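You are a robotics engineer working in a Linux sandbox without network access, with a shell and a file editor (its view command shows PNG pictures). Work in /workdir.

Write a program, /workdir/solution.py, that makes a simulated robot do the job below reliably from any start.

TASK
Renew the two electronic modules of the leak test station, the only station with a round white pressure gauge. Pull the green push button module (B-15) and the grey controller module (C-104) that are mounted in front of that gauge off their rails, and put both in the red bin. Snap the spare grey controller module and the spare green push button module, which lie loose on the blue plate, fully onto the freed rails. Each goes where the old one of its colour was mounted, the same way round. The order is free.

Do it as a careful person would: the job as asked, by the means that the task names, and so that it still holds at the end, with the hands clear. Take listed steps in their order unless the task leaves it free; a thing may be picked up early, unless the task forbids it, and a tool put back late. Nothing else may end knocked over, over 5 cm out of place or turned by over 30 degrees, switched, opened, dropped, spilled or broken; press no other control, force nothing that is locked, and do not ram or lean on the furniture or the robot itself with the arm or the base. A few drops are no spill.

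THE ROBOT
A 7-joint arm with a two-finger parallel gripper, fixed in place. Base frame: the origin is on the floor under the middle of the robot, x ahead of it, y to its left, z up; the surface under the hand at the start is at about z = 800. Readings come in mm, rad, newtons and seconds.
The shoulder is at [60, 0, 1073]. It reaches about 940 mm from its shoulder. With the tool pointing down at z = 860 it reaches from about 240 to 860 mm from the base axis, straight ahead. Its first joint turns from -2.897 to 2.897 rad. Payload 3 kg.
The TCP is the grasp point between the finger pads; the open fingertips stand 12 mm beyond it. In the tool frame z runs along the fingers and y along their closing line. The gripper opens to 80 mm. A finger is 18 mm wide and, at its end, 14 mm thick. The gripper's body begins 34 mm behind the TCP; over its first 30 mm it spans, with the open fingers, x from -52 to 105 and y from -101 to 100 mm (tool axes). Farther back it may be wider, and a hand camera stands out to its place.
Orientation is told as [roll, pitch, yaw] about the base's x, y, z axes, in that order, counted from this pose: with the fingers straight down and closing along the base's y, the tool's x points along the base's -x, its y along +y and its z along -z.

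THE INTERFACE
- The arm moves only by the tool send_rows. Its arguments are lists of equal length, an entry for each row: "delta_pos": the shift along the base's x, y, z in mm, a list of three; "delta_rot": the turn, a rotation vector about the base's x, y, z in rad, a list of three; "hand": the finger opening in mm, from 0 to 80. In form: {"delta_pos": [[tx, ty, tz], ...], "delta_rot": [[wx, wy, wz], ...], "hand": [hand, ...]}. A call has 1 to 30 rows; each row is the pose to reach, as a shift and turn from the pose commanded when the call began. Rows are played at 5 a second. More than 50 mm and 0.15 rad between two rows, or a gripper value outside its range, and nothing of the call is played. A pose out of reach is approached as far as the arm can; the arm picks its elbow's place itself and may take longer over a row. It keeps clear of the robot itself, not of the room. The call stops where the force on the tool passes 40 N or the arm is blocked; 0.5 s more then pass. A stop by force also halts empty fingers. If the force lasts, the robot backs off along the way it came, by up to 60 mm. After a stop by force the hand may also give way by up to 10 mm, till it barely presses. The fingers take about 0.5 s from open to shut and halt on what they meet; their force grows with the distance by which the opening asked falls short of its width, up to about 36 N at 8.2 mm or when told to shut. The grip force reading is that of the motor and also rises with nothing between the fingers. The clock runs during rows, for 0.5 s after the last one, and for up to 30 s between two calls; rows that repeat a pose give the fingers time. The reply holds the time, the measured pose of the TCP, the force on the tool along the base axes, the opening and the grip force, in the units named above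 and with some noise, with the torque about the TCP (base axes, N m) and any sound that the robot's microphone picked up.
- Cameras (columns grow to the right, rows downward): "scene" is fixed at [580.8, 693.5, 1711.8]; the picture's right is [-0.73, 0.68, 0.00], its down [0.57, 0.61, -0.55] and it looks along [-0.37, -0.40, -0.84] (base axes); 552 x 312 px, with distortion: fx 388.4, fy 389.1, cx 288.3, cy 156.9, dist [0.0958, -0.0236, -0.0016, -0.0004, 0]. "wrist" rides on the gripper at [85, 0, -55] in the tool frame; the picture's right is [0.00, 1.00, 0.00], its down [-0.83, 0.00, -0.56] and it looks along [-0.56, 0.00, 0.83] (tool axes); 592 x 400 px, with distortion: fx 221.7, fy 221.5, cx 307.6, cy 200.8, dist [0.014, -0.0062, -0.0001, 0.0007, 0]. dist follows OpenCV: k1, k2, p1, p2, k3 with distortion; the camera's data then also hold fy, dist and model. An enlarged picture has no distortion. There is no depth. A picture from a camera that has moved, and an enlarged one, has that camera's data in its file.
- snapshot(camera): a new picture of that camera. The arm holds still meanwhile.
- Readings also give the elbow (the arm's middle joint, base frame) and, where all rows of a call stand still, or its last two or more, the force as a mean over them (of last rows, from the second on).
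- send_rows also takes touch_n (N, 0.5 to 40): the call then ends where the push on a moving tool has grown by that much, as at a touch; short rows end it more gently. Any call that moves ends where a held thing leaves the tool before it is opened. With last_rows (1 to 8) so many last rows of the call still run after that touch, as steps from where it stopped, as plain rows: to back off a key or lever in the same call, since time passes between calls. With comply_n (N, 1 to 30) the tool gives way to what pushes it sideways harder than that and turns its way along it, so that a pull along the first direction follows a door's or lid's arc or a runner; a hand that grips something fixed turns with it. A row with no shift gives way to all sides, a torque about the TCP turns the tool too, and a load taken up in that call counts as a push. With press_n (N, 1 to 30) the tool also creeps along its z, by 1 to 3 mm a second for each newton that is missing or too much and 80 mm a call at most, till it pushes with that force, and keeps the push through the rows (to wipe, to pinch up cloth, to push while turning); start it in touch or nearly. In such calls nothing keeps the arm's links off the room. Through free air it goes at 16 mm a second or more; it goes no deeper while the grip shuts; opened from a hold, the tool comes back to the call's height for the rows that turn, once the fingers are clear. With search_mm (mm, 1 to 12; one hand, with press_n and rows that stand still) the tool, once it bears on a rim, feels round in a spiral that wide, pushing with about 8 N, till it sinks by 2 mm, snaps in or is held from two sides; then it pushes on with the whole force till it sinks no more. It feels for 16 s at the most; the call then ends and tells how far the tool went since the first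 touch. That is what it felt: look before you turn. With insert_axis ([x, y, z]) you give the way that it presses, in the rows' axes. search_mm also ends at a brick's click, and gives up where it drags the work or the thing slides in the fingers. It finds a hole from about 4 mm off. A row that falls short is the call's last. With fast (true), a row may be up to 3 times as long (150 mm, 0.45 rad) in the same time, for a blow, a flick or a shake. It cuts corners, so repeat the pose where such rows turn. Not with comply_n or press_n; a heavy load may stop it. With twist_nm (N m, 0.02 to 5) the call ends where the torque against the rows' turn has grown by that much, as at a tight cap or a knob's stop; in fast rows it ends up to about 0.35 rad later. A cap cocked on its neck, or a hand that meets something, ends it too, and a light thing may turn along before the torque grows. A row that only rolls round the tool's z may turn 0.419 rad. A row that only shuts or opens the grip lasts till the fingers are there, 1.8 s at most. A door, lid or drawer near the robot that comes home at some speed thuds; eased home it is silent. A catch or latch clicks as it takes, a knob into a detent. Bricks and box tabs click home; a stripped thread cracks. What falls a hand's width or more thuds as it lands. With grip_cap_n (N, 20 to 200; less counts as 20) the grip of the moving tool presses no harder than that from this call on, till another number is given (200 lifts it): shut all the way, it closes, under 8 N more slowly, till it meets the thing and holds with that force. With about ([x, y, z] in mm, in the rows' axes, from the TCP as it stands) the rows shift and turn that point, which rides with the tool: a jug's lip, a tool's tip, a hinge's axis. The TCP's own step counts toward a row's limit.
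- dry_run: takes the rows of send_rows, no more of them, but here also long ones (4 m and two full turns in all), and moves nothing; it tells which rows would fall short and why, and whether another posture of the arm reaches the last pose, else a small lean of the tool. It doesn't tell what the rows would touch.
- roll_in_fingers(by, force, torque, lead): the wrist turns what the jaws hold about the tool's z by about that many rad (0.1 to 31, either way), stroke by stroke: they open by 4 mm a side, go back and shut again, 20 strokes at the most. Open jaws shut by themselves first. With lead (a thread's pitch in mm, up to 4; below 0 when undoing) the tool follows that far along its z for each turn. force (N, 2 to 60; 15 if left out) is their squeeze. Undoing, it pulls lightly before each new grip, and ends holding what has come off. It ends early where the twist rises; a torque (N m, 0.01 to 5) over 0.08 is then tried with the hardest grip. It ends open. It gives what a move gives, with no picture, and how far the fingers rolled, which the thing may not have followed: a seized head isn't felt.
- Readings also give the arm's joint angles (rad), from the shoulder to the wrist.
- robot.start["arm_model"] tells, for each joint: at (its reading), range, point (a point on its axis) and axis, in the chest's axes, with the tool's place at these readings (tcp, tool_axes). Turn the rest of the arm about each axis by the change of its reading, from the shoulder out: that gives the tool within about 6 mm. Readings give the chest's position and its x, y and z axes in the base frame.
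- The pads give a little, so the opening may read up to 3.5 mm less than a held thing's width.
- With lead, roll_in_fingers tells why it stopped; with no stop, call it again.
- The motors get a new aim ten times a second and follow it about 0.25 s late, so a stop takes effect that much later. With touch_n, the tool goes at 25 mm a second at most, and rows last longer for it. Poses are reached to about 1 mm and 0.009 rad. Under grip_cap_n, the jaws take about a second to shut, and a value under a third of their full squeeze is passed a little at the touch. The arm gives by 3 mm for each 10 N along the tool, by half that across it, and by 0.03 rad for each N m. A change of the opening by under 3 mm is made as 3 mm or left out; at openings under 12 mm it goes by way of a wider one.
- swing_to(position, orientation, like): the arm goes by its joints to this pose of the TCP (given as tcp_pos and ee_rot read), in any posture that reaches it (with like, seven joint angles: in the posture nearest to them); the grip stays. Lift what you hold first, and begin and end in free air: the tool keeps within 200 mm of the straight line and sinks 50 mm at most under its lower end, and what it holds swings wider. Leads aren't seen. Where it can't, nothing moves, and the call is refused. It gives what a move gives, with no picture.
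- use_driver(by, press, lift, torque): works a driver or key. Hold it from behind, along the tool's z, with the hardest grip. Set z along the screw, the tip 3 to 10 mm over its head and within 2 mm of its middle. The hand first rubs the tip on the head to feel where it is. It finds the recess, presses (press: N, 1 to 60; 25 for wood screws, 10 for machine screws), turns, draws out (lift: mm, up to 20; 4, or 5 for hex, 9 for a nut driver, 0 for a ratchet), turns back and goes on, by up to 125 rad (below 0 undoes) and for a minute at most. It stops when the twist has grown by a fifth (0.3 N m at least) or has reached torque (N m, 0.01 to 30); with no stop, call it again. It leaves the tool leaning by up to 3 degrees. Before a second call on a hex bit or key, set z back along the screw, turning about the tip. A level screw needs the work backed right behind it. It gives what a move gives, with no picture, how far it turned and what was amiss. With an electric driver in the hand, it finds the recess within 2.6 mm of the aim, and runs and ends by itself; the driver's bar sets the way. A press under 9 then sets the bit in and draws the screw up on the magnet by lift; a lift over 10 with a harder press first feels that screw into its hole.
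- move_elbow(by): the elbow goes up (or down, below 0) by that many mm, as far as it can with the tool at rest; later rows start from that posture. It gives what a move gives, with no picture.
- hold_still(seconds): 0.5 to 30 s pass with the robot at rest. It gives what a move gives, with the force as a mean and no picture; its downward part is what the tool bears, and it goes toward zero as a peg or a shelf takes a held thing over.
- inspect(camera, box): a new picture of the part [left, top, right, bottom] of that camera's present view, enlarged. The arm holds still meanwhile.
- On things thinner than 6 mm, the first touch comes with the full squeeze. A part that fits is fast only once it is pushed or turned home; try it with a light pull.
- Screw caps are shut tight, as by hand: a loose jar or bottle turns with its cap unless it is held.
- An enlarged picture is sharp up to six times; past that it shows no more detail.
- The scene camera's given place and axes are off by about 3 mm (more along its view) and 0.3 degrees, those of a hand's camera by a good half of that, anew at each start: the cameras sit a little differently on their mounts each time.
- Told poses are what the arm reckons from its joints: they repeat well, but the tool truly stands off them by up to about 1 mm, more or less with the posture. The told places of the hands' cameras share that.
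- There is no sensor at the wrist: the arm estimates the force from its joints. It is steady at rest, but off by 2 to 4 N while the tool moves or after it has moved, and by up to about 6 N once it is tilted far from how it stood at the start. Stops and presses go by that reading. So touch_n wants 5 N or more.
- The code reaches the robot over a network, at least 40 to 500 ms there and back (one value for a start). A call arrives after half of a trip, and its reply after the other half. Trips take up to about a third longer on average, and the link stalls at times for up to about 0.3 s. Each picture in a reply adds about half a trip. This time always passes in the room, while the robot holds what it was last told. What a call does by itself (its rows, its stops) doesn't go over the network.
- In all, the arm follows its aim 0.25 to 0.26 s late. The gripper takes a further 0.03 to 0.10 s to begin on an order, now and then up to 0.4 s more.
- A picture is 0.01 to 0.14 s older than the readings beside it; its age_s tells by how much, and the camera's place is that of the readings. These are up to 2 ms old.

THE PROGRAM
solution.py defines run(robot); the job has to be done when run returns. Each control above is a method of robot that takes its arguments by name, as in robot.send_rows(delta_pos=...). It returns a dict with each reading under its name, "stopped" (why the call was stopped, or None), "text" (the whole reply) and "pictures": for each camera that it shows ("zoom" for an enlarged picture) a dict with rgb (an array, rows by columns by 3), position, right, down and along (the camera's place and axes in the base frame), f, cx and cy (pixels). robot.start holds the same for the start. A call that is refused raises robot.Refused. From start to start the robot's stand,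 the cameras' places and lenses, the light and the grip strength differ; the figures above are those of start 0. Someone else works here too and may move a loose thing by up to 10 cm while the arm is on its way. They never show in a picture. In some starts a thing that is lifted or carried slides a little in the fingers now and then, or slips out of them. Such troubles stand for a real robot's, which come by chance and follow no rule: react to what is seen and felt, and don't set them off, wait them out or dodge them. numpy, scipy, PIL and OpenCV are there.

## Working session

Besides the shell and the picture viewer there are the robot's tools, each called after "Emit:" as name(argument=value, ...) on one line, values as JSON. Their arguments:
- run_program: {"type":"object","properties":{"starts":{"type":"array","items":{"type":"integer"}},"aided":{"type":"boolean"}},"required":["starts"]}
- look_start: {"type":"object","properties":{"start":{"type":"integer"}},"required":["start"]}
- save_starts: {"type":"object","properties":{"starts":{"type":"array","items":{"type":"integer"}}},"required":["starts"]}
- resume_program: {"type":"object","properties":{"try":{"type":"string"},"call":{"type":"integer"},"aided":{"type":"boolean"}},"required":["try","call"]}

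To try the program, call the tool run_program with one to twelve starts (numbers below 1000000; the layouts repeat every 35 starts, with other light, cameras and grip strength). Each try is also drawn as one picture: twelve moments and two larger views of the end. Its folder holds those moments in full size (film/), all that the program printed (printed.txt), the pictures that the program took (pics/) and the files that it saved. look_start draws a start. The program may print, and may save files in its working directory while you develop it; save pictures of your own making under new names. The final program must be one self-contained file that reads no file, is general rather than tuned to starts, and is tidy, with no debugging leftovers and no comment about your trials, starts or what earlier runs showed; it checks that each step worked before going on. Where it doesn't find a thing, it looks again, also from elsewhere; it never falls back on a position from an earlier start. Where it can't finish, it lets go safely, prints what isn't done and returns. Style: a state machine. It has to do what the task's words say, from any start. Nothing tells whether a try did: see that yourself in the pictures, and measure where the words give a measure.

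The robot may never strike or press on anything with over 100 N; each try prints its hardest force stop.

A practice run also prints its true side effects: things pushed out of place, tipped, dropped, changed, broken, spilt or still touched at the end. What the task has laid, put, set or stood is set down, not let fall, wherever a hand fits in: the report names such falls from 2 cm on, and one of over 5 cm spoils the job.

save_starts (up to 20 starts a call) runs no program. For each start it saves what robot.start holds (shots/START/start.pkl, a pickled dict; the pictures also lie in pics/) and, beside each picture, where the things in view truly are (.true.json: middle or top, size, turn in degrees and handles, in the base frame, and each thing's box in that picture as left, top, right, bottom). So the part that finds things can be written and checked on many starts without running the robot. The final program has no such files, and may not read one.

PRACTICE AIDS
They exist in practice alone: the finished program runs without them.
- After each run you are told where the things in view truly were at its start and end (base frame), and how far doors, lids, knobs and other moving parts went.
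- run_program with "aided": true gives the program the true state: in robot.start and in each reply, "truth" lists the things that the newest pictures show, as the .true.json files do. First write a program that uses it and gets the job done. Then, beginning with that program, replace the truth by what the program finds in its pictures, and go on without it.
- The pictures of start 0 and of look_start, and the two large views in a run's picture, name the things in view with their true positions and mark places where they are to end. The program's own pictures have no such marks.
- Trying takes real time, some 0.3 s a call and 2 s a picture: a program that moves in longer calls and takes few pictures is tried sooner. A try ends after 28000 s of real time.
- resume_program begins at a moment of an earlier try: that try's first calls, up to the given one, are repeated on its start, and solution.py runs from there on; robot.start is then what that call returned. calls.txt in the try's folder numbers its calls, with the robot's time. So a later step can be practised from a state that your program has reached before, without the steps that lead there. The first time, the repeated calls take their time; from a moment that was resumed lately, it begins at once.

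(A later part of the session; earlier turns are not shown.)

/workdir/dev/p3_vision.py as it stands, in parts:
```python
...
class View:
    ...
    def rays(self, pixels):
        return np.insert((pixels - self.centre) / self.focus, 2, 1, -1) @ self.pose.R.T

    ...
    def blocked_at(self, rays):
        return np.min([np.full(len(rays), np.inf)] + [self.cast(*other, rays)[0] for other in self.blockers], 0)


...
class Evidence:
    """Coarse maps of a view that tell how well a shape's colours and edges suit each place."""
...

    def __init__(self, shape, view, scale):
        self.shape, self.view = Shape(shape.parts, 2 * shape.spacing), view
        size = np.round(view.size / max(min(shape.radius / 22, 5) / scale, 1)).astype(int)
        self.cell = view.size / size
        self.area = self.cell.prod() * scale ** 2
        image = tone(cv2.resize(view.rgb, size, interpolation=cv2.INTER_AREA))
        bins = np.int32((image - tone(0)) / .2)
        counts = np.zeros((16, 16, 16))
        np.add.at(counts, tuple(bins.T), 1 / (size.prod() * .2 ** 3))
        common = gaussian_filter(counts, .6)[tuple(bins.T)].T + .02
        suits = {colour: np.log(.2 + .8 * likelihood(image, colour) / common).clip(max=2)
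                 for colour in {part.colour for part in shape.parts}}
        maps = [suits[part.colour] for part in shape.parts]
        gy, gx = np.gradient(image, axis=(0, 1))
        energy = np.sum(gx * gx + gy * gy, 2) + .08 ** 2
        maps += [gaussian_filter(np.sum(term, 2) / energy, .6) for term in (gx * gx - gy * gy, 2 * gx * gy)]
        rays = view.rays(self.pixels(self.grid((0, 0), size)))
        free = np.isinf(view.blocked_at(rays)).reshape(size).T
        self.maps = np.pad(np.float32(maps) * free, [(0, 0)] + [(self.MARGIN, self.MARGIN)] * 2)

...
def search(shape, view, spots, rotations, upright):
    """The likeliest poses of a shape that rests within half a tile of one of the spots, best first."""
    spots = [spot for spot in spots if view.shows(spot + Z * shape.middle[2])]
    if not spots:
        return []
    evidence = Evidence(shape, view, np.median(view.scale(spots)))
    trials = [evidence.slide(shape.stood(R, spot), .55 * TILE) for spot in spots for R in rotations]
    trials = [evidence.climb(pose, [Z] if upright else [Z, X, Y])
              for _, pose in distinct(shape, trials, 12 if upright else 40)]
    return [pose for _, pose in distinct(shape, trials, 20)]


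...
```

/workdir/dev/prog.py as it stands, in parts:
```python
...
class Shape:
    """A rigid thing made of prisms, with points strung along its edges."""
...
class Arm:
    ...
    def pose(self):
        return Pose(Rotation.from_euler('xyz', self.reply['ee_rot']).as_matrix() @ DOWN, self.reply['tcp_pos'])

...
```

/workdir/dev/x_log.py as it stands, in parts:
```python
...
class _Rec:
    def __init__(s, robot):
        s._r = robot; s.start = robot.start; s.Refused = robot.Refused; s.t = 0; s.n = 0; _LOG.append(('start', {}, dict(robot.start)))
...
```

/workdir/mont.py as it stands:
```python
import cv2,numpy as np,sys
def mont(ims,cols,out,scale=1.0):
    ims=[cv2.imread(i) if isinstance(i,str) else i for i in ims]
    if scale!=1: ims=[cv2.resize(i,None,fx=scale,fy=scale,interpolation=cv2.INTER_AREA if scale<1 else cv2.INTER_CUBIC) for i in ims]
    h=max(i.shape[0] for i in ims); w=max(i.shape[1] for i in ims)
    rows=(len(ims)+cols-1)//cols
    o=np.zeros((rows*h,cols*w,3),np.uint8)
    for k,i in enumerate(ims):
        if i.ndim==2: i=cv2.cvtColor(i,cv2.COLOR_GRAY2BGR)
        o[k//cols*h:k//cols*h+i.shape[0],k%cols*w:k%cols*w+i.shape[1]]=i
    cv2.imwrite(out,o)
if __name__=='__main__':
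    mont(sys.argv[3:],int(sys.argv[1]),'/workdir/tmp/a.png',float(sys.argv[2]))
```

```bash
cd /workdir/dev && cat p6_job.py; cat x_log.py build.py
```

```text
# ---------------------------------------------------------------- the job

PLATE_Z = 800.
TABLE_GAP = 30          # from the plate's far edge to the stations' table
CARRY = 78              # height above the mounts at which a module clears its neighbours and the bin
RIM = 4.7               # a module that stays higher than this above its seat stands on the rail
NUDGES = [(0, 0), (0, -.9), (0, .9), (.9, 0), (-.9, 0), (0, -1.8), (0, 1.8),
          (.9, -1), (-.9, -1), (.9, 1), (-.9, 1), (1.8, 0), (-1.8, 0)]
MOST_VISITS = 7


class Stuck(Exception):
    """The job cannot be finished."""


def tiles(centre, rings, heights):
    steps = TILE * np.arange(-rings, rings + 1)
    return [np.array([centre[0] + x, centre[1] + y, z]) for x in steps for y in steps for z in heights
            if np.hypot(x, y) <= TILE * (rings + .5)]


def vantage(target, yaw, height):
    """A tool pose from which the camera sees the target well clear of the fingers."""
    ahead = turn(Z * yaw) @ X
    return Pose(facing(yaw), target + Z * height - ahead * max(0, .5 * height - 58))


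class Job:
    """A state machine: each state is a method that returns the next one."""

    def __init__(self, robot):
        self.arm = Arm(robot)
        self.modules = modules()
        self.bench = self.plate = self.bin = self.lost_at = None
        self.contents = []      # (shape, pose in the bin's axes)
        self.failed_grasps = []

    def run(self):
        state, visits = self.find_station, {}
        try:
            while state:
                key = state.__name__, self.module
                visits[key] = visits.get(key, 0) + 1
                if visits[key] > MOST_VISITS:
                    raise Stuck(f'{state.__name__} failed again and again')
                try:
                    state = state()
                except Dropped:
                    self.lost_at, self.arm.load = self.arm.load_pose, None
                    state = self.find_dropped
                except (Retry, self.arm.robot.Refused) as reason:
                    print(f'{state.__name__}: {reason}')
        except Stuck as reason:
            print(f'Giving up: {reason}.')
        self.finish()

    # ------------------------------------------------------------ states

    def find_station(self):
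        """Finds the gauge and the two modules that are mounted in front of it."""
        gauge = self.find_gauge()

        def in_front(pose):
            behind, aside, _ = pose.inv(gauge)
            return 0 < behind < 320 and abs(aside) < 190 and pose.p[2] > PLATE_Z + 25

        outward = bearing(gauge)
        centre = (gauge - 170 * turn(Z * outward) @ X) * [1, 1, 0] + Z * (PLATE_Z + 90)
        vantages = [vantage(centre, outward + swing, height) for swing, height in ((0, 340), (-.4, 400), (.5, 340))]
        for module in self.modules:
            module.mount = module.old = self.find_standing(
                module.shape, vantages, tiles(centre, 1, PLATE_Z + np.array([45, 85, 125])), in_front)
            if not module.mount:
                raise Stuck(f'no {module.name} was found in front of the gauge')
        self.bench = Pose(self.modules[0].mount.R, np.mean([module.mount.p for module in self.modules], 0))
        return self.find_loose_things

    def find_loose_things(self):
        """Finds the blue plate, and the bin and the spares on it."""
        vantages = [Pose(facing(self.outward), self.bench([x, y, 360]))
                    for x, y in ((-300, -100), (-330, -350), (-300, 100))]
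        for place in vantages:
            self.arm.travel(place, self.floor)
            points = self.bench.inv(plate_points(self.arm.look(), PLATE_Z))
            if len(points) > 3000:
                self.plate = np.percentile(points[:, :2], [.3, 99.7], axis=0).T
                break
        else:
            raise Stuck('the blue plate was not found')
        spots = [self.bench([x, y, 0]) * [1, 1, 0] + Z * PLATE_Z
                 for x in np.arange(self.plate[0, 0] + 40, self.plate[0, 1], .9 * TILE)
                 for y in np.arange(-700, 400, TILE)]
        spots = [spot for spot in spots if np.hypot(*spot[:2]) < 750]
        self.bin = self.find_standing(BIN, vantages, spots, self.on_plate)
        if not self.bin:
            raise Stuck('the red bin was not found')
        for module in self.modules:
            module.spare = self.find_standing(module.shape, vantages, spots, self.beside_bin)
            if not module.spare:
                raise Stuck(f'the spare {module.name} was not found')
        return self.take_old

    def take_old(self):
        """Pulls the old module off its rail, or picks it up where it has fallen."""
        arm, module = self.arm, self.module
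        mounted = module.old.near(module.mount, 3, .05)
        grasp = module.mounting_grasp if mounted else self.choose_grasp(module.old)
        if not self.take(grasp, 'old'):
            return self.find_dropped
        if mounted and arm.see_load(may_swing=False):
            module.mount = self.mount_in_hand(module.old)
        arm.move(arm.pose.shifted(Z * 16), step=2)
        if arm.pose.p[2] < (module.old @ grasp.tool).p[2] + 10:
            raise Retry('the module did not come off')
        return self.bin_old

    def bin_old(self):
        """Carries the old module to the bin and sets it down there."""
        arm, module = self.arm, self.module
        self.leave_station()
        for _ in range(4):
            in_hand, bin_was = arm.in_hand, self.bin
            release = self.choose_release()
            arm.travel(release.shifted(Z * (self.floor - module.shape.bottom(release @ in_hand))), self.floor)
            arm.see_load()
            self.track_bin()
            if arm.in_hand.near(in_hand, 2.5, .06) and self.bin.near(bin_was, 12, .1) and arm.pose.p[2] < release.p[2] + 170:
                break
        else:
            raise Retry('the bin or the module keeps moving')
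        self.set_down(self.bin @ bin_was.inv @ release)
        module.old = self.let_go(Z)
        return self.check_bin

    def check_bin(self):
        """Makes sure that the old module lies in the bin, and notes where."""
        module = self.module
        spot = module.old(module.shape.middle) * [1, 1, 0] + Z * (self.bin.p[2] + BIN_FLOOR)
        across = self.bin.R[:, 0] * np.sign(self.bin.R[:, 0] @ self.bench.R[:, 0])
        above = Pose(facing(bearing(across)), spot + 60 * across + Z * 270)
        pose = self.find_standing(module.shape, [above], [spot], self.in_bin, self.bin_and_contents)
        if not pose:
            self.lost_at = module.old
            return self.find_dropped
        module.old = pose
        return self.note_binned()

    def take_spare(self):
        """Takes the spare in the grasp that it is mounted in."""
        module = self.module
        grasp = module.mounting_grasp
        if tilt(module.spare.R) > .45 or not self.can_take(grasp, module.spare):
            return self.turn_spare
        if not self.take(grasp, 'spare'):
            return self.find_dropped
        return self.seat_spare

    def turn_spare(self):
        """Lays a spare that is tipped over or hemmed in on a free part of the plate, nearer to upright."""
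        arm, module = self.arm, self.module
        obstacles = self.obstacles()
        grasps = [grasp for grasp in module.grasps(module.spare)
                  if module.suits(grasp) and hand_fits(module.spare @ grasp.tool, grasp.width, obstacles)]
        for grasp, goal in itertools.islice(regrasps(module, grasps, self.free_spots(), obstacles), 60):
            tools = module.spare @ grasp.tool, goal @ grasp.in_hand.inv
            if self.untried(tools[0]) and arm.can_reach(*[tool.shifted(Z * z) for tool in tools for z in (150, 0, 150)]):
                break
        else:
            raise Stuck(f'the spare {module.name} lies where the hand cannot take it')
        if not self.take(grasp, 'spare'):
            return self.find_dropped
        return self.lay_spare(goal)

    def seat_spare(self):
        """Brings the spare over its rail, feels for the seat and snaps it on."""
        arm, module = self.arm, self.module
        nominal = module.mounting_grasp.in_hand

        def seat(nudge=(0, 0)):
            return module.mount.shifted(module.mount.R[:, :2] @ nudge) @ arm.in_hand.inv

        def well_held():
            return arm.see_load() and arm.in_hand.inv.near(nominal.inv, 7, .1)

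        arm.travel(seat().shifted(Z * CARRY), self.floor)
        if not well_held():
            return self.park_spare
        arm.settle(seat().shifted(Z * CARRY))
        if arm.move(seat().shifted(Z * 9), step=5, touch=TOUCH):
            raise Retry('something is in the way of the spare')
        for nudge in NUDGES:
            arm.settle(seat().shifted(Z * 9))
            if not well_held():
                break
            if self.push_home(seat(nudge)):
                module.spare = self.let_go(Z)
                return self.check_seat
        return self.park_spare

    def park_spare(self):
        """Sets the spare back on the plate, to take it afresh."""
        self.leave_station()
        module = self.module
        for spot in self.free_spots():
            goal = module.shape.stood(module.mount.R, spot)
            if hand_fits(goal @ self.arm.in_hand.inv, self.arm.load_width, self.obstacles()):
                return self.lay_spare(goal)
        raise Stuck('there is no room on the plate')

    def check_seat(self):
        """Makes sure by eye that the spare stands as the old module stood."""
        arm, module = self.arm, self.module
        arm.travel(backed(module.mount @ module.mounting_grasp.tool, 90), self.floor)
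        pose, quality = self.confirm(module.shape, module.mount)
        if quality < SEEN:
            self.lost_at = module.mount
            return self.find_dropped
        module.spare = pose
        if not pose.near(module.mount, 2.5, .03):
            return self.take_spare
        module.seated = True
        return self.take_old if self.module else None

    def find_dropped(self):
        """Finds the module that has slipped out of the fingers or is not where it was."""
        arm, module = self.arm, self.module
        self.empty_hand()
        pose = self.find_fallen(module, self.lost_at(module.shape.middle))
        if not pose:
            raise Stuck(f'the {"spare" if module.binned else "old"} {module.name} was not found again')
        if module.binned:
            module.spare = pose
            return self.take_spare
        module.old = pose
        self.track_bin(if_in_view=True)
        return self.note_binned() if self.in_bin(pose) else self.take_old

    def finish(self):
        """Leaves the hand empty and clear of everything, and tells what is not done."""
        arm = self.arm
        try:
            if arm.load and self.plate is not None:
                self.leave_station()
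                arm.travel(arm.load.stood(arm.load_pose.R, self.free_spots()[0]).shifted(Z * 20) @ arm.in_hand.inv,
                           self.floor)
        except (Dropped, Retry, arm.robot.Refused):
            pass
        try:
            self.empty_hand()
            if self.bench:
                arm.travel(Pose(facing(self.outward), self.bench([-250, 0, 300])), self.floor)
        except (Retry, arm.robot.Refused) as reason:
            print(f'The hand could not be cleared: {reason}')
        for module in self.modules:
            if not module.binned:
                print(f'Not done: the old {module.name} is not in the bin.')
            if not module.seated:
                print(f'Not done: the spare {module.name} is not on its rail.')
        if not self.module:
            print('Both modules are renewed.')

    # ------------------------------------------------------------ what is known

    @property
    def module(self):
        """The module that is being worked on."""
        return next((module for module in self.modules if not module.seated), None)

    @property
    def outward(self):
        return bearing(self.bench.R[:, 0])

    @property
    def floor(self):
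        """The height above which the hand and its load may travel."""
        return (self.bench.p[2] if self.bench else PLATE_Z + 150) + CARRY + (0 if self.arm.load else 25)

    @property
    def bin_and_contents(self):
        return [(BIN, self.bin)] + [(shape, self.bin @ pose) for shape, pose in self.contents]

    def on_plate(self, pose):
        return abs(pose.p[2] - PLATE_Z) < 30

    def in_bin(self, pose):
        x, y, z = self.bin.inv(pose(self.module.shape.middle))
        return abs(x) < 65 and abs(y) < 105 and z < 115

    def beside_bin(self, pose):
        return self.on_plate(pose) and not self.in_bin(pose)

    def others(self):
        """The known things, without the one that is being handled."""
        things = self.bin_and_contents
        for module in self.modules:
            handled = module is self.module
            things += [(module.shape, module.old)] if not (module.binned or handled) else []
            things += [(module.shape, module.spare)] if not (module.binned and handled) else []
        return things

    def obstacles(self):
        edge, depth = self.plate[0, 1] + TABLE_GAP, PLATE_Z - self.bench.p[2]
        furniture = Shape([box(GREY, (-500, edge), (-700, 500), (depth - 50, depth)),
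                           box(GREY, (edge, 400), (-700, 500), (depth, -2)),
                           box(GREY, (60, 400), (-700, 500), (0, 50))], 15)
        return [(furniture, self.bench)] + self.others()

    def free_spots(self):
        """Places on the plate within easy reach, those with the most room first."""
        (near, far), (right, left) = self.plate
        corners = np.concatenate([pose(shape.corners) for shape, pose in self.others()])
        spots = [self.bench([x, y, 0]) * [1, 1, 0] + Z * PLATE_Z
                 for x in (far - 150, far - 110) for y in np.arange(right + 80, left - 79, 40) if x > near + 60]
        spots = [spot for spot in spots if 330 < np.hypot(*spot[:2]) < 600 and not self.in_bin(Pose(p=spot))]
        return sorted(spots, key=lambda spot: -np.linalg.norm(corners[:, :2] - spot[:2], axis=1).min())[:6]

    def note_binned(self):
        module = self.module
        module.binned = True
        self.contents.append((module.shape, self.bin.inv @ module.old))
        return self.take_spare

    def mount_in_hand(self, seen):
        """The pose of the gripped module on its rail: level, headed as seen, and placed by the pads."""
        arm = self.arm
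        R = turn(Z * bearing(seen.R[:, 0]))
        return Pose(R, arm.pose.p - R @ arm.in_hand.inv.p)

    # ------------------------------------------------------------ looking

    def find_gauge(self):
        """Looks round the robot for the round white dial."""
        arm = self.arm
        start = bearing(arm.pose.p)
        for number, ((radius, height), swing) in enumerate(itertools.product(
                ((380, 1280), (300, 1340)), (0, -.55, .55, -1.1, 1.1))):
            azimuth = np.clip(start + swing, -.7, 1.8)
            arm.travel(Pose(facing(azimuth, -.3 * Y), turn(Z * azimuth) @ [radius, 0, height]), self.floor)
            if number == 0:
                arm.calibrate()
            for dial in dials(arm.look())[:4]:
                for close in dials(arm.look(dial.place, 50)):
                    if close.marked and np.linalg.norm(close.place - dial.place) < 150 and np.hypot(*close.place[:2]) > 500:
                        return close.place
        raise Stuck('the white gauge was not found')

    def confirm(self, shape, pose, freedom=ANY_WAY, others=()):
        """Fits a shape in an enlarged picture; gives its pose and the share of edges matched."""
        view = self.arm.look(pose(shape.middle), 1.3 * shape.radius, others)
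        unit_reach = max(1, shape.radius / 60, view.scale(pose(shape.middle)) * 2.2)
        return max((fit(shape, pose, [view], unit_reach * np.array(reaches), freedom)
                    for reaches in ((2.5, 1.5, 1, 1), (8, 6, 4, 2.5, 1.5, 1, 1))), key=lambda trial: trial[1])

    def find_standing(self, shape, vantages, spots, wanted, others=()):
        """Looks from one vantage after another for an upright thing; gives its pose or None."""
        arm = self.arm
        centre = np.mean(spots, 0)
        half = max(level_distance(spot, centre) for spot in spots) + TILE / 2 + shape.radius
        for place in vantages:
            arm.travel(place, self.floor)
            trials = []
            for pose in list(filter(wanted, search(shape, arm.look(centre, half, others), spots, yawed(RESTS[:1], 24), True)))[:4]:
                pose, quality = self.confirm(shape, pose, STANDING, others)
                if quality > SEEN and wanted(pose):
                    trials.append((quality, pose))
                    if quality > SURE - .1:
                        break
            if trials:
                return max(trials, key=lambda trial: trial[0])[1]
        return None

    def find_fallen(self, module, near):
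        """Looks for a module that may lie on any face, in ever wider rings round a point."""
        arm, shape = self.arm, module.shape
        others = self.others()

        def wanted(pose):
            middle = pose(shape.middle)
            return (PLATE_Z - 25 < shape.bottom(pose) < self.floor
                    and all(np.linalg.norm(middle - place(other.middle)) > 40 for other, place in others if other is not BIN))

        def resting_spots(centre, rings):
            return [spot for spot in tiles(centre, rings, (PLATE_Z, self.bench.p[2]))
                    if (self.bench.inv(spot)[0] - self.plate[0, 1]) * (1 if spot[2] > PLATE_Z else -1) > -TILE / 2]

        examined = []
        for rings, swing in ((1, 0), (1, .9), (2, -.4), (3, .4)):
            centre = near * [1, 1, 0] + Z * self.bench.p[2]
            arm.travel(vantage(centre, self.outward + swing, 230 + 50 * rings), self.floor)
            view = arm.look(centre, TILE * (rings + 1), others)
            for pose in list(filter(wanted, search(shape, view, resting_spots(centre, rings), yawed(RESTS, 16), False)))[:6]:
                middle = pose(shape.middle)
                if all(level_distance(middle, place) > 45 for place in examined):
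                    examined.append(middle)
                    pose = self.examine(shape, middle, resting_spots(middle, 0), others)
                    if pose and wanted(pose):
                        return pose
        return None

    def examine(self, shape, middle, spots, others):
        """Finds from two close views how a shape lies at a place; None if it is not there."""
        views = []
        for swing in (-.5, 1.):
            place = vantage(middle * [1, 1, 0] + Z * self.bench.p[2], self.outward + swing, 190)
            self.arm.travel(place, self.floor)
            views.append(self.arm.look(middle, 105, others))
        leaning = [turn(angle * axis) @ R for R in RESTS for axis in (X, Y) for angle in (-.6, .6)]
        for rotations in (yawed(RESTS, 20), yawed(leaning, 16)):
            starts = [pose for view in views for pose in search(shape, view, spots, rotations, False)[:8]]
            pose, quality = max((fit(shape, start, views, (10, 7, 5, 3, 2, 1.5, 1.3, 1.3)) for start in starts),
                                key=lambda trial: trial[1], default=(None, 0))
            if quality > SEEN:
                return pose
        return None

    def track_bin(self, if_in_view=False):
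        """Brings the bin's pose up to date, searching for it if it has been moved."""
        pose, quality = self.confirm(BIN, self.bin, STANDING, self.bin_and_contents[1:])
        if quality < SEEN and not if_in_view:
            vantages = [vantage(self.bin.p, self.outward + swing, 420) for swing in (0, .6, -.4)]
            pose = self.find_standing(BIN, vantages, tiles(self.bin.p, 1, [self.bin.p[2]]), self.on_plate)
            if not pose:
                raise Stuck('the red bin was not found again')
        elif quality < SEEN:
            return
        self.bin = pose

    # ------------------------------------------------------------ handling

    def untried(self, tool):
        return not any(tool.near(failed, 12, .3) for failed in self.failed_grasps)

    def can_take(self, grasp, pose):
        tool = pose @ grasp.tool
        return (self.untried(tool) and self.module.suits(grasp) and hand_fits(tool, grasp.width, self.obstacles())
                and self.arm.can_reach(backed(tool, 90), tool))

    def choose_grasp(self, pose):
        for grasp in self.module.grasps(pose):
            if self.can_take(grasp, pose):
                return grasp
        raise Stuck(f'the old {self.module.name} lies where the hand cannot take it')

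    def choose_release(self):
        arm = self.arm
        for tool in itertools.islice(release_poses(arm.load, arm.in_hand, arm.load_width, self.contents), 200):
            tool = self.bin @ tool
            if wrist_allows(tool) and arm.can_reach(tool.shifted(Z * 150), tool):
                return tool
        raise Stuck('there is no room in the bin')

    def take(self, grasp, which):
        """Comes down on the 'old' or the 'spare' module, watching it, and grips it; False if it is not there."""
        arm, module = self.arm, self.module
        if arm.load:
            return True
        planned = pose = getattr(module, which)
        arm.opening = opening_for(grasp.width)
        for back in (90, 45):
            if back == 90:
                arm.travel(backed(pose @ grasp.tool, back), self.floor)
            elif arm.move(backed(pose @ grasp.tool, back), step=5, touch=TOUCH):
                break
            seen, quality = self.confirm(module.shape, pose, others=self.others())
            if quality < SEEN:
                self.lost_at = pose
                return False
            pose = seen
            setattr(module, which, pose)
            if not pose.near(planned, 15, .2):
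                raise Retry('the module has moved')
        else:
            tool = pose @ grasp.tool
            arm.settle(backed(tool, 45))
            if not arm.move(tool, step=4, touch=TOUCH) or arm.pose.near(tool, 3, .05):
                arm.move(tool)
                held = tool @ grasp.in_hand
                if arm.grip(module.shape, held, grasp.width):
                    self.failed_grasps.clear()
                    return True
                arm.release(opening_for(grasp.width))
        arm.move(backed(arm.pose, 50), step=10)
        if self.confirm(module.shape, pose)[0].near(pose, 4, .06):
            self.failed_grasps.append(pose @ grasp.tool)
        raise Retry('the grasp failed')

    def leave_station(self):
        """Lifts the load clear and, if it is among the mounts, draws it out towards the robot."""
        arm = self.arm
        up = arm.pose.shifted(Z * max(0, self.floor - arm.load.bottom(arm.load_pose)))
        out = np.clip(self.bench.inv(up.p)[0] + 60, 0, 60)
        arm.move(up, up.shifted(-out * self.bench.R[:, 0]), step=25)

    def set_down(self, tool):
        """Lowers the load straight to the tool pose, and on until it is borne."""
        arm = self.arm
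        arm.settle(Pose(tool.R, [*tool.p[:2], arm.pose.p[2]]))
        arm.move(tool.shifted(Z * 8), step=5, touch=TOUCH) or arm.move(tool.shifted(-Z * 40), step=1.8, touch=TOUCH)
        if arm.pose.p[2] > tool.p[2] + 12:
            arm.move(arm.pose.shifted(Z * 40), step=10)
            raise Retry('something is in the way')

    def let_go(self, away):
        """Opens the hand and draws it away; gives the pose in which the load was left."""
        arm = self.arm
        pose = arm.load_pose
        arm.release(opening_for(arm.load_width))
        arm.move(arm.pose.shifted(50 * away), step=10)
        return pose

    def lay_spare(self, goal):
        arm, module = self.arm, self.module
        self.leave_station()
        arm.travel(goal.shifted(Z * 30) @ arm.in_hand.inv, self.floor + 20)
        arm.see_load()
        self.set_down(goal @ arm.in_hand.inv)
        module.spare = self.let_go(-arm.pose.R[:, 2])
        return self.take_spare

    def push_home(self, seat):
        """Pushes the spare down at this tool pose; tells whether it went home and holds against a light pull."""
        arm = self.arm

        def height():
            return arm.pose.p[2] - seat.p[2]

        arm.settle(seat.shifted(Z * 7.5))
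        arm.move(seat.shifted(-Z * 5), step=.8, touch=12)
        if height() > RIM:
            return False
        arm.move(arm.pose.shifted(-Z * 14), step=.6, touch=19)
        return height() < 1.5

    def empty_hand(self):
        """Sets down whatever the fingers still hold, opens them and lifts the hand."""
        arm = self.arm
        arm.load = None
        arm.set_fingers(arm.opening)
        if arm.width > arm.opening + 2.5:
            arm.move(arm.pose.shifted(Z * (PLATE_Z - arm.pose.p[2])), step=4, touch=TOUCH)
        arm.release()
        arm.move(backed(arm.pose, 40), step=10)


def run(robot):
    Job(robot).run()


# ======== development logging (not part of the final program)
import pickle as _pk, time as _tm
np.set_printoptions(linewidth=200, suppress=True, precision=1)
_LOG = []
_OUT = open('trace.txt', 'w')
def _p(*a):
    print(*a, file=_OUT, flush=True)
class _Rec:
    def __init__(s, robot):
        s._r = robot; s.start = robot.start; s.Refused = robot.Refused; s.t = 0; s.n = 0; _LOG.append(('start', {}, dict(robot.start)))
    def __getattr__(s, name):
        def call(**kw):
            s.n += 1
            r = getattr(s._r, name)(**kw); _LOG.append((name, kw, dict(r)))
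            if name == 'send_rows':
                s.t = r['time_s']; h = [l for l in r['text'].split('\n') if l.startswith('heard')]
                if r['stopped'] or h or 'touch_n' in kw or 'press_n' in kw:
                    _p('    #%d' % s.n, s.t, np.array(r['tcp_pos']), 'F', np.array(r['wrist_force']), 'w', r['gripper_width'], {k: v for k, v in kw.items() if k not in ('delta_pos', 'delta_rot', 'hand')}, (r['stopped'] or '')[:50], h)
            return r
        return call
def _ps(P):
    return None if P is None else '%s%s' % (P.p, np.degrees(rotation_vector(P.R)))
def _wrap(cls, name, show):
    f = getattr(cls, name)
    def g(self, *a, **k):
        rb = self.arm.robot if cls is Job else self.robot
        t = _tm.process_time()
        if show is None: _p('#%d' % rb.n, rb.t, name, self.module and self.module.name[:4]); _STATES.append(name)
        r = f(self, *a, **k)
        if show: _p('  #%d' % rb.n, name, show(self, a, r), '%.0fs' % (_tm.process_time() - t))
        return r
    g.__name__ = name
    setattr(cls, name, g)
_STATES = []
for _n in 'find_station find_loose_things take_old bin_old check_bin take_spare turn_spare seat_spare park_spare check_seat find_dropped finish'.split(): _wrap(Job, _n, None)
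_wrap(Job, 'find_gauge', lambda s, a, r: '%s cam %s' % (r, s.arm.camera_shift))
_wrap(Job, 'confirm', lambda s, a, r: '%s q%.2f' % (_ps(r[0]), r[1]))
_wrap(Job, 'find_standing', lambda s, a, r: _ps(r))
_wrap(Job, 'examine', lambda s, a, r: '%s -> %s' % (a[1], _ps(r)))
_wrap(Job, 'mount_in_hand', lambda s, a, r: _ps(r))
_wrap(Job, 'choose_release', lambda s, a, r: _ps(s.bin.inv @ Pose(r.R @ DOWN, r.p)))
_wrap(Job, 'push_home', lambda s, a, r: '%s %s' % (r, a[0].R.T @ (s.arm.pose.p - a[0].p)))
_wrap(Arm, 'see_load', lambda s, a, r: '%s %s' % (r, _ps(Pose(s.in_hand.inv.R @ ACROSS.T, s.in_hand.inv.p))))
def run(robot):
    rec = _Rec(robot)
    try:
        Job(rec).run()
    finally:
        _pk.dump(_LOG, open('log.pkl', 'wb'))
        print('|'.join(s.replace('_', '')[:6] for s in _STATES))
import glob,sys,os
os.chdir('/workdir/dev')
src=''.join(open(f).read() for f in sorted(glob.glob('p[0-9]_*.py'))).rstrip()+'\n'
open('prog.py','w').write(src)
if len(sys.argv)>1:
    tail='' if sys.argv[1]=='final' else ''.join(open(f).read() for f in sys.argv[1:])
    open('/workdir/solution.py','w').write(src+tail)
```

Emit:
run_program(starts=[2])

```text
start 2: the program ran to its end; ended at 246 s after 66 calls; force stops 0; side effects: none; picture: runs/014_start2/film.png
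truly, at the start (base frame, mm): push button module middle [692.0, 108.0, 901.0], turned -90.0 degrees; reject bin middle [425.0, -180.0, 862.0], turned 180.0 degrees; leak test controller rail middle [673.0, 200.0, 878.0], turned -90.0 degrees; controller module middle [667.0, 200.0, 917.0], turned -90.0 degrees; spare run switch middle [446.0, 165.0, 887.0], turned to 0.0 degrees (shut 0.0, open 70.0); controller module middle [447.0, 180.0, 841.0], turned -90.0 degrees; spare start button middle [441.0, 63.0, 843.0], slid to -0.0 (shut 0.0, open 3.0); spare stop button middle [441.0, 40.0, 843.0], slid to -0.0 (shut 0.0, open 3.0); leak test data plug middle [628.0, 248.0, 917.0], turned -90.0 degrees; leak test run switch middle [666.0, 185.0, 963.0], turned to 70.0 degrees (shut 0.0, open 70.0); push button module middle [450.0, 40.0, 825.0], turned -90.0 degrees; leak test data cable middle [589.0, 234.0, 847.0]; leak test start button middle [683.0, 131.0, 920.0], slid to -0.0 (shut 0.0, open 3.0); leak test stop button middle [683.0, 108.0, 920.0], slid to -0.0 (shut 0.0, open 3.0)
truly, at the end (base frame, mm): leak test button rail middle [695.0, 108.0, 878.0], turned -90.0 degrees; push button module middle [401.0, -141.0, 829.0], turned -177.0 degrees; reject bin middle [425.0, -180.0, 862.0], turned 180.0 degrees; leak test controller rail middle [673.0, 200.0, 878.0], turned -90.0 degrees; controller module middle [667.0, 200.0, 917.0], turned -90.0 degrees; spare run switch middle [446.0, 165.0, 887.0], turned to 0.0 degrees (shut 0.0, open 70.0); leak test run switch middle [666.0, 185.0, 963.0], turned to 70.0 degrees (shut 0.0, open 70.0); controller module middle [447.0, 180.0, 841.0], turned -90.0 degrees; leak test data plug middle [628.0,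 248.0, 917.0], turned -90.0 degrees; spare start button middle [441.0, 63.0, 843.0], slid to -0.0 (shut 0.0, open 3.0); spare stop button middle [441.0, 40.0, 843.0], slid to -0.0 (shut 0.0, open 3.0); push button module middle [450.0, 40.0, 825.0], turned -90.0 degrees; leak test data cable middle [589.0, 234.0, 847.0]; gauging data plug middle [668.0, -58.0, 917.0], turned -90.0 degrees; gauging data cable middle [596.0, -45.0, 855.0]; leak test start button middle [424.0, -131.0, 848.0], slid to -0.0 (shut 0.0, open 3.0)
truly, parts that move: spare run switch turns from 0 (shut) to 70 (open) degrees: 0 at the start, 0 to 0 on the way, 0 at the end; spare start button slides from 0 (shut) to 3 (open) mm: -0 at the start, -0 to -0 on the way, -0 at the end; spare stop button slides from 0 (shut) to 3 (open) mm: -0 at the start, -0 to -0 on the way, -0 at the end; leak test run switch turns from 0 (shut) to 70 (open) degrees: 70 at the start, 70 to 70 on the way, 70 at the end; leak test start button slides from 0 (shut) to 3 (open) mm: -0 at the start, -0 to -0 on the way, -0 at the end; leak test stop button slides from 0 (shut) to 3 (open) mm: -0 at the start, -0 to -0 on the way, -0 at the end; pressure knob turns from 0 (shut) to 270 (open) degrees: 225 at the start, 225 to 225 on the way, 225 at the end; gauging run switch turns from 0 (shut) to 70 (open) degrees: 70 at the start, 70 to 70 on the way, 70 at the end
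Giving up: the old push button module lies where the hand cannot take it.
Not done: the old push button module is not in the bin.
Not done: the spare push button module is not on its rail.
Not done: the old controller module is not in the bin.
Not done: the spare controller module is not on its rail.
findst|findlo|takeol|binold|checkb|finddr|takeol|finish
```

```bash
cd /workdir && cat runs/014_start2/trace.txt; ls runs/014_start2 runs/014_start2/pics
```

```text
#0 0 find_station push
  #4 find_gauge [ 856.9  201.1 1031.6] cam [-0.2  0.9  0.9] 1s
  #7 confirm [691.  107.5 876.8][ 0.   0.  -0.1] q0.80 0s
  #7 find_standing [691.  107.5 876.8][ 0.   0.  -0.1] 13s
  #10 confirm [670.  200.  875.8][ 0.   0.  -0.1] q0.84 0s
  #10 find_standing [670.  200.  875.8][ 0.   0.  -0.1] 9s
#10 23.0 find_loose_things push
  #15 confirm [ 422.8 -179.4  802.2][0.  0.  0.1] q0.62 0s
  #15 find_standing [ 422.8 -179.4  802.2][0.  0.  0.1] 13s
  #18 confirm [449.   39.1 800.5][ 0.   0.  -0.1] q0.78 0s
  #18 find_standing [449.   39.1 800.5][ 0.   0.  -0.1] 20s
  #21 confirm [449.8 179.  799.6][ 0.  0. -0.] q0.84 0s
  #21 find_standing [449.8 179.  799.6][ 0.  0. -0.] 16s
#21 73.5 take_old push
  #24 confirm [691.5 108.1 876.1][-0.   0.  -0.1] q0.87 0s
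    #25 100.3 [691.3  98.9 948.5] F [0.1 0.5 1.4] w 80.1 {'touch_n': 7}  []
  #26 confirm [691.4 107.9 876.1][ 0.1  0.  -0.1] q0.85 0s
    #30 107.8 [691.8  98.4 902.9] F [ 1.4 -0.4 -0.3] w 80.1 {'touch_n': 7}  []
  #33 see_load True [-0.  -9.2 26.9][-0.1 -0.3 -0.4] 2s
  #33 mount_in_hand [691.4 107.7 876.2][ 0.   0.  -0.1] 0s
    #34 115.8 [690.8  98.8 919.2] F [ 1.6  1.4 -3.5] w 70.6 {}  ['heard: pop']
#34 115.8 bin_old push
  #36 choose_release [-25.9  39.6  47.8][ 6.3 18.9 -0. ] 3s
  #38 see_load True [-0.  -9.2 26.4][-0.5 -0.3 -0.4] 6s
  #39 confirm [ 423.6 -180.1  801.2][ 0.   0.  -0.2] q0.69 0s
    #43 142.3 [ 397.8 -140.7  857.2] F [-1.8  0.6 -0.1] w 70.6 {'touch_n': 7}  []
    #44 144.6 [ 397.9 -140.1  847.6] F [-2.4  1.8  1.8] w 70.6 {'touch_n': 7} stopped in row 8: the force on the tool changed by []
#46 148.3 check_bin push
  #49 confirm [452.2 -99.3 809.1][ 0.  0. -0.] q0.12 0s
  #50 confirm [452.8 -95.7 796. ][  0.   0. 180.] q0.13 0s
  #51 confirm [391.4 -93.4 788.6][  0.    0.  179.8] q0.16 0s
  #52 confirm [476.5 -88.9 772.3][ 0.   0.  -0.1] q0.13 0s
  #52 find_standing None 5s
#52 150.8 find_dropped push
  #61 examine [ 593.1 -183.2  919.3] -> [ 715.8 -194.6  915.8][-179.7    0.5    4.8] 41s
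  #62 confirm [ 425.3 -179.   802.8][0.  0.  0.5] q0.61 0s
#62 201.6 take_old push
#62 201.6 finish push
runs/014_start2:
calls.txt
film
film.png
log.pkl
pics
printed.txt
solution.py
trace.txt

runs/014_start2/pics:
000_scene.json
000_scene.png
000_wrist.json
000_wrist.png
002_wrist.json
002_wrist.png
003_wrist.json
003_wrist.png
004_zoom.json
004_zoom.png
007_zoom.json
007_zoom.png
008_zoom.json
008_zoom.png
011_zoom.json
011_zoom.png
012_zoom.json
012_zoom.png
015_wrist.json
015_wrist.png
017_zoom.json
017_zoom.png
018_zoom.json
018_zoom.png
021_zoom.json
021_zoom.png
022_zoom.json
022_zoom.png
025_zoom.json
025_zoom.png
026_zoom.json
026_zoom.png
031_zoom.json
031_zoom.png
033_zoom.json
033_zoom.png
042_zoom.json
042_zoom.png
049_zoom.json
049_zoom.png
050_zoom.json
050_zoom.png
062_zoom.json
062_zoom.png
063_zoom.json
063_zoom.png
064_zoom.json
064_zoom.png
065_zoom.json
065_zoom.png
066_zoom.json
066_zoom.png
072_zoom.json
072_zoom.png
075_zoom.json
075_zoom.png
077_zoom.json
077_zoom.png
078_zoom.json
078_zoom.png
```

View /workdir/runs/014_start2/film.png

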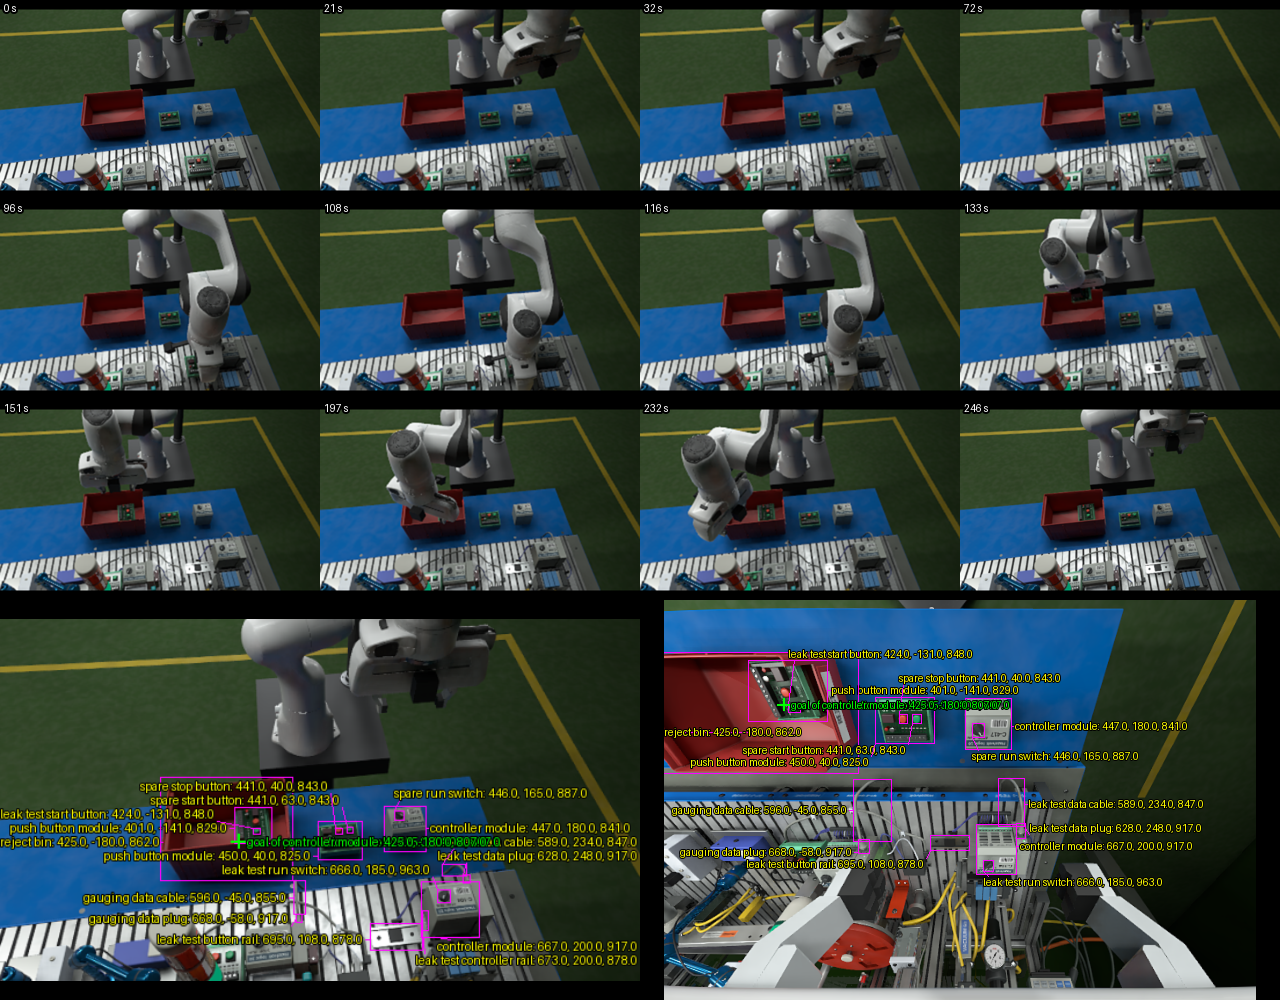

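```bash
cd /workdir && python3 mont.py 2 1 runs/014_start2/pics/050_zoom.png runs/014_start2/pics/062_zoom.png runs/014_start2/pics/072_zoom.png runs/014_start2/pics/075_zoom.png; cat dev/dv.py
```

```text
import pickle,glob,sys,time,json,os
sys.path.insert(0,'/workdir')
os.system('python3 /workdir/dev/build.py')
from prog import *
from mont import mont
np.set_printoptions(linewidth=200,suppress=True)
NAME={'B':'push button module','C':'controller module','bin':'reject bin'}
S={'B':BUTTON_MODULE,'C':CONTROLLER,'bin':BIN}
def tcp(r): return Pose(r['pose'][1],r['pose'][0])
def load(path):
    r=pickle.load(open(path,'rb')); bl=[(Shape(fingers(r['pose'][2])+[PALM],5),tcp(r))] if 'pose' in r and len(r['pose'])>2 else []
    return r,View(list(r['pictures'].values())[0],blockers=bl)
def true_pose(t,k):
    R=turn(Z*np.radians(t['yaw']+(180 if k=='bin' else 90))); c=np.array(t['centre'],float)
    return Pose(R,c-R@{'B':[0,0,24.7],'C':[-2.9,0,40.8],'bin':[0,0,62.3]}[k])
def nearest(r,k,p):
    return min([t for t in r['truth'] if t['name']==NAME[k]],key=lambda t:np.linalg.norm(np.array(t['centre'])-p))
def draw(shape,pose,view,up=1,img=None,col=(255,0,255)):
    pts,pixels,_=visible_edges(shape,pose,view); pixels=pixels[view.blocked_at(pts-view.pose.p)>1]
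    if img is None: img=cv2.resize(view.rgb[:,:,::-1],None,fx=up,fy=up,interpolation=cv2.INTER_CUBIC)
    for u,v in np.round((pixels+.5)*up-.5).astype(int): img[v:v+(2 if up>1 else 1),u:u+(2 if up>1 else 1)]=col
    return img
def err(T,P,sh):
    d=T.inv@P; return (d(sh.middle)-sh.middle).round(1),np.degrees(rotation_vector(d.R)).round(1)
```

View /workdir/tmp/a.png

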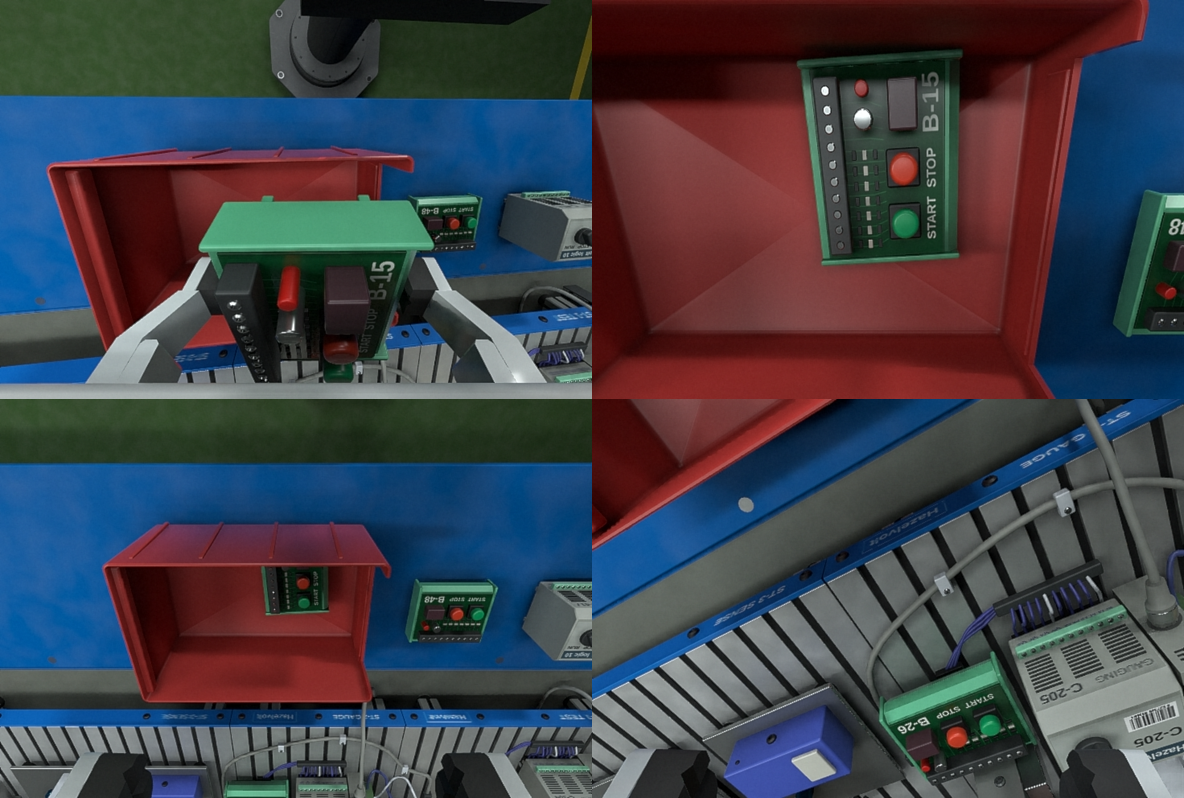

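```bash
cd /workdir/dev && python3 - <<'E'
import re
s=open('p3_vision.py').read()
s=s.replace("""    def __init__(self, shape, view, scale):
        self.shape, self.view = Shape(shape.parts, 2 * shape.spacing), view
""","""    def __init__(self, shape, view, spots):
        self.shape, self.view = Shape(shape.parts, 2 * shape.spacing), view
        scale, ground = np.median(view.scale(spots)), np.min(spots, 0)[2]
""")
s=s.replace("""        free = np.isinf(view.blocked_at(rays)).reshape(size).T
""","""        free = (view.blocked_at(rays) * -rays[:, 2] > view.pose.p[2] - ground - 25).reshape(size).T
""")
s=s.replace("Evidence(shape, view, np.median(view.scale(spots)))","Evidence(shape, view, spots)")
open('p3_vision.py','w').write(s)
E
python3 build.py x_log.py
```

```text
(no output)
```

Emit:
run_program(starts=[2,0])

```text
start 2: the program ran to its end; ended at 345 s after 143 calls; force stops 0; side effects: none; picture: runs/015_start2/film.png
truly, at the start (base frame, mm): push button module middle [692.0, 108.0, 901.0], turned -90.0 degrees; reject bin middle [425.0, -180.0, 862.0], turned 180.0 degrees; leak test controller rail middle [673.0, 200.0, 878.0], turned -90.0 degrees; controller module middle [667.0, 200.0, 917.0], turned -90.0 degrees; spare run switch middle [446.0, 165.0, 887.0], turned to 0.0 degrees (shut 0.0, open 70.0); controller module middle [447.0, 180.0, 841.0], turned -90.0 degrees; spare start button middle [441.0, 63.0, 843.0], slid to -0.0 (shut 0.0, open 3.0); spare stop button middle [441.0, 40.0, 843.0], slid to -0.0 (shut 0.0, open 3.0); leak test data plug middle [628.0, 248.0, 917.0], turned -90.0 degrees; leak test run switch middle [666.0, 185.0, 963.0], turned to 70.0 degrees (shut 0.0, open 70.0); push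 button module middle [450.0, 40.0, 825.0], turned -90.0 degrees; leak test data cable middle [589.0, 234.0, 847.0]; leak test start button middle [683.0, 131.0, 920.0], slid to -0.0 (shut 0.0, open 3.0); leak test stop button middle [683.0, 108.0, 920.0], slid to -0.0 (shut 0.0, open 3.0)
truly, at the end (base frame, mm): push button module middle [402.0, -141.0, 829.0], turned -175.0 degrees; reject bin middle [425.0, -180.0, 862.0], turned 180.0 degrees; leak test controller rail middle [673.0, 200.0, 878.0], turned -90.0 degrees; controller module middle [421.0, -238.0, 845.0], turned -178.0 degrees; spare run switch middle [666.0, 185.0, 963.0], turned to 0.0 degrees (shut 0.0, open 70.0); leak test data plug middle [628.0, 248.0, 917.0], turned -90.0 degrees; controller module middle [667.0, 201.0, 917.0], turned -90.0 degrees; spare start button middle [683.0, 131.0, 919.0], slid to -0.0 (shut 0.0, open 3.0); spare stop button middle [683.0, 108.0, 919.0], slid to -0.0 (shut 0.0, open 3.0); leak test data cable middle [589.0, 234.0, 847.0]; push button module middle [691.0, 108.0, 901.0], turned -90.0 degrees; gauging data plug middle [668.0, -58.0, 917.0], turned -90.0 degrees; gauging data cable middle [596.0, -45.0, 855.0]; leak test start button middle [425.0, -131.0, 848.0], slid to -0.0 (shut 0.0, open 3.0); leak test stop button middle [402.0, -133.0, 848.0], slid to -0.0 (shut 0.0, open 3.0); gauging run switch middle [706.0, -121.0, 963.0], turned to 70.0 degrees (shut 0.0, open 70.0)
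truly, parts that move: spare run switch turns from 0 (shut) to 70 (open) degrees: 0 at the start, 0 to 0 on the way, 0 at the end; spare start button slides from 0 (shut) to 3 (open) mm: -0 at the start, -0 to -0 on the way, -0 at the end; spare stop button slides from 0 (shut) to 3 (open) mm: -0 at the start, -0 to -0 on the way, -0 at the end; leak test run switch turns from 0 (shut) to 70 (open) degrees: 70 at the start, 70 to 70 on the way, 70 at the end; leak test start button slides from 0 (shut) to 3 (open) mm: -0 at the start, -0 to -0 on the way, -0 at the end; leak test stop button slides from 0 (shut) to 3 (open) mm: -0 at the start, -0 to -0 on the way, -0 at the end; pressure knob turns from 0 (shut) to 270 (open) degrees: 225 at the start, 225 to 225 on the way, 225 at the end; gauging run switch turns from 0 (shut) to 70 (open) degrees: 70 at the start, 70 to 70 on the way, 70 at the end
Both modules are renewed.
findst|findlo|takeol|binold|checkb|takesp|seatsp|checks|takeol|binold|checkb|takesp|seatsp|checks|finish

start 0: the program ran to its end; ended at 375 s after 175 calls; force stops 0; side effects: none; picture: runs/015_start0/film.png
truly, at the start (base frame, mm): push button module middle [342.0, 565.0, 901.0], turned -45.0 degrees; reject bin middle [357.0, 173.0, 862.0], turned -135.0 degrees; controller module middle [259.0, 614.0, 917.0], turned -45.0 degrees; leak test run switch middle [269.0, 602.0, 963.0], turned to 70.0 degrees (shut 0.0, open 70.0); spare run switch middle [128.0, 432.0, 887.0], turned to 0.0 degrees (shut 0.0, open 70.0); leak test stop button middle [336.0, 559.0, 920.0], slid to -0.0 (shut 0.0, open 3.0); leak test start button middle [319.0, 576.0, 920.0], slid to -0.0 (shut 0.0, open 3.0); leak test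 data plug middle [198.0, 620.0, 917.0], turned -45.0 degrees; spare start button middle [196.0, 356.0, 843.0], slid to -0.0 (shut 0.0, open 3.0); spare stop button middle [213.0, 340.0, 843.0], slid to -0.0 (shut 0.0, open 3.0); controller module middle [118.0, 443.0, 841.0], turned -45.0 degrees; gauging data plug middle [443.0, 432.0, 917.0], turned -45.0 degrees; push button module middle [219.0, 346.0, 825.0], turned -45.0 degrees; gauging data cable middle [383.0, 389.0, 855.0]; leak test data cable middle [180.0, 582.0, 847.0]; gauging run switch middle [514.0, 414.0, 963.0], turned to 70.0 degrees (shut 0.0, open 70.0)
truly, at the end (base frame, mm): push button module middle [306.0, 192.0, 829.0], turned -133.0 degrees; reject bin middle [357.0, 173.0, 862.0], turned -135.0 degrees; leak test controller rail middle [263.0, 618.0, 878.0], turned -45.0 degrees; controller module middle [388.0, 136.0, 845.0], turned -133.0 degrees; spare run switch middle [269.0, 602.0, 963.0], turned to 0.0 degrees (shut 0.0, open 70.0); leak test data plug middle [198.0, 620.0, 917.0], turned -45.0 degrees; controller module middle [259.0, 613.0, 917.0], turned -45.0 degrees; spare start button middle [319.0, 576.0, 920.0], slid to -0.0 (shut 0.0, open 3.0); spare stop button middle [335.0, 559.0, 920.0], slid to -0.0 (shut 0.0, open 3.0); leak test data cable middle [180.0, 582.0, 847.0]; push button module middle [341.0, 565.0, 901.0], turned -45.0 degrees; gauging data plug middle [443.0, 432.0, 917.0], turned -45.0 degrees; gauging data cable middle [383.0, 389.0, 855.0]; leak test start button middle [315.0, 215.0, 848.0], slid to -0.0 (shut 0.0, open 3.0); leak test stop button middle [300.0, 198.0, 848.0], slid to -0.0 (shut 0.0, open 3.0); gauging run switch middle [514.0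, 414.0, 963.0], turned to 70.0 degrees (shut 0.0, open 70.0)
truly, parts that move: leak test run switch turns from 0 (shut) to 70 (open) degrees: 70 at the start, 70 to 70 on the way, 70 at the end; spare run switch turns from 0 (shut) to 70 (open) degrees: 0 at the start, 0 to 0 on the way, 0 at the end; leak test stop button slides from 0 (shut) to 3 (open) mm: -0 at the start, -0 to -0 on the way, -0 at the end; leak test start button slides from 0 (shut) to 3 (open) mm: -0 at the start, -0 to -0 on the way, -0 at the end; spare start button slides from 0 (shut) to 3 (open) mm: -0 at the start, -0 to -0 on the way, -0 at the end; spare stop button slides from 0 (shut) to 3 (open) mm: -0 at the start, -0 to -0 on the way, -0 at the end; gauging run switch turns from 0 (shut) to 70 (open) degrees: 70 at the start, 70 to 70 on the way, 70 at the end; pressure knob turns from 0 (shut) to 270 (open) degrees: 225 at the start, 225 to 225 on the way, 225 at the end
Both modules are renewed.
findst|findlo|takeol|binold|checkb|takesp|seatsp|checks|takeol|binold|checkb|takesp|seatsp|checks|finish
```

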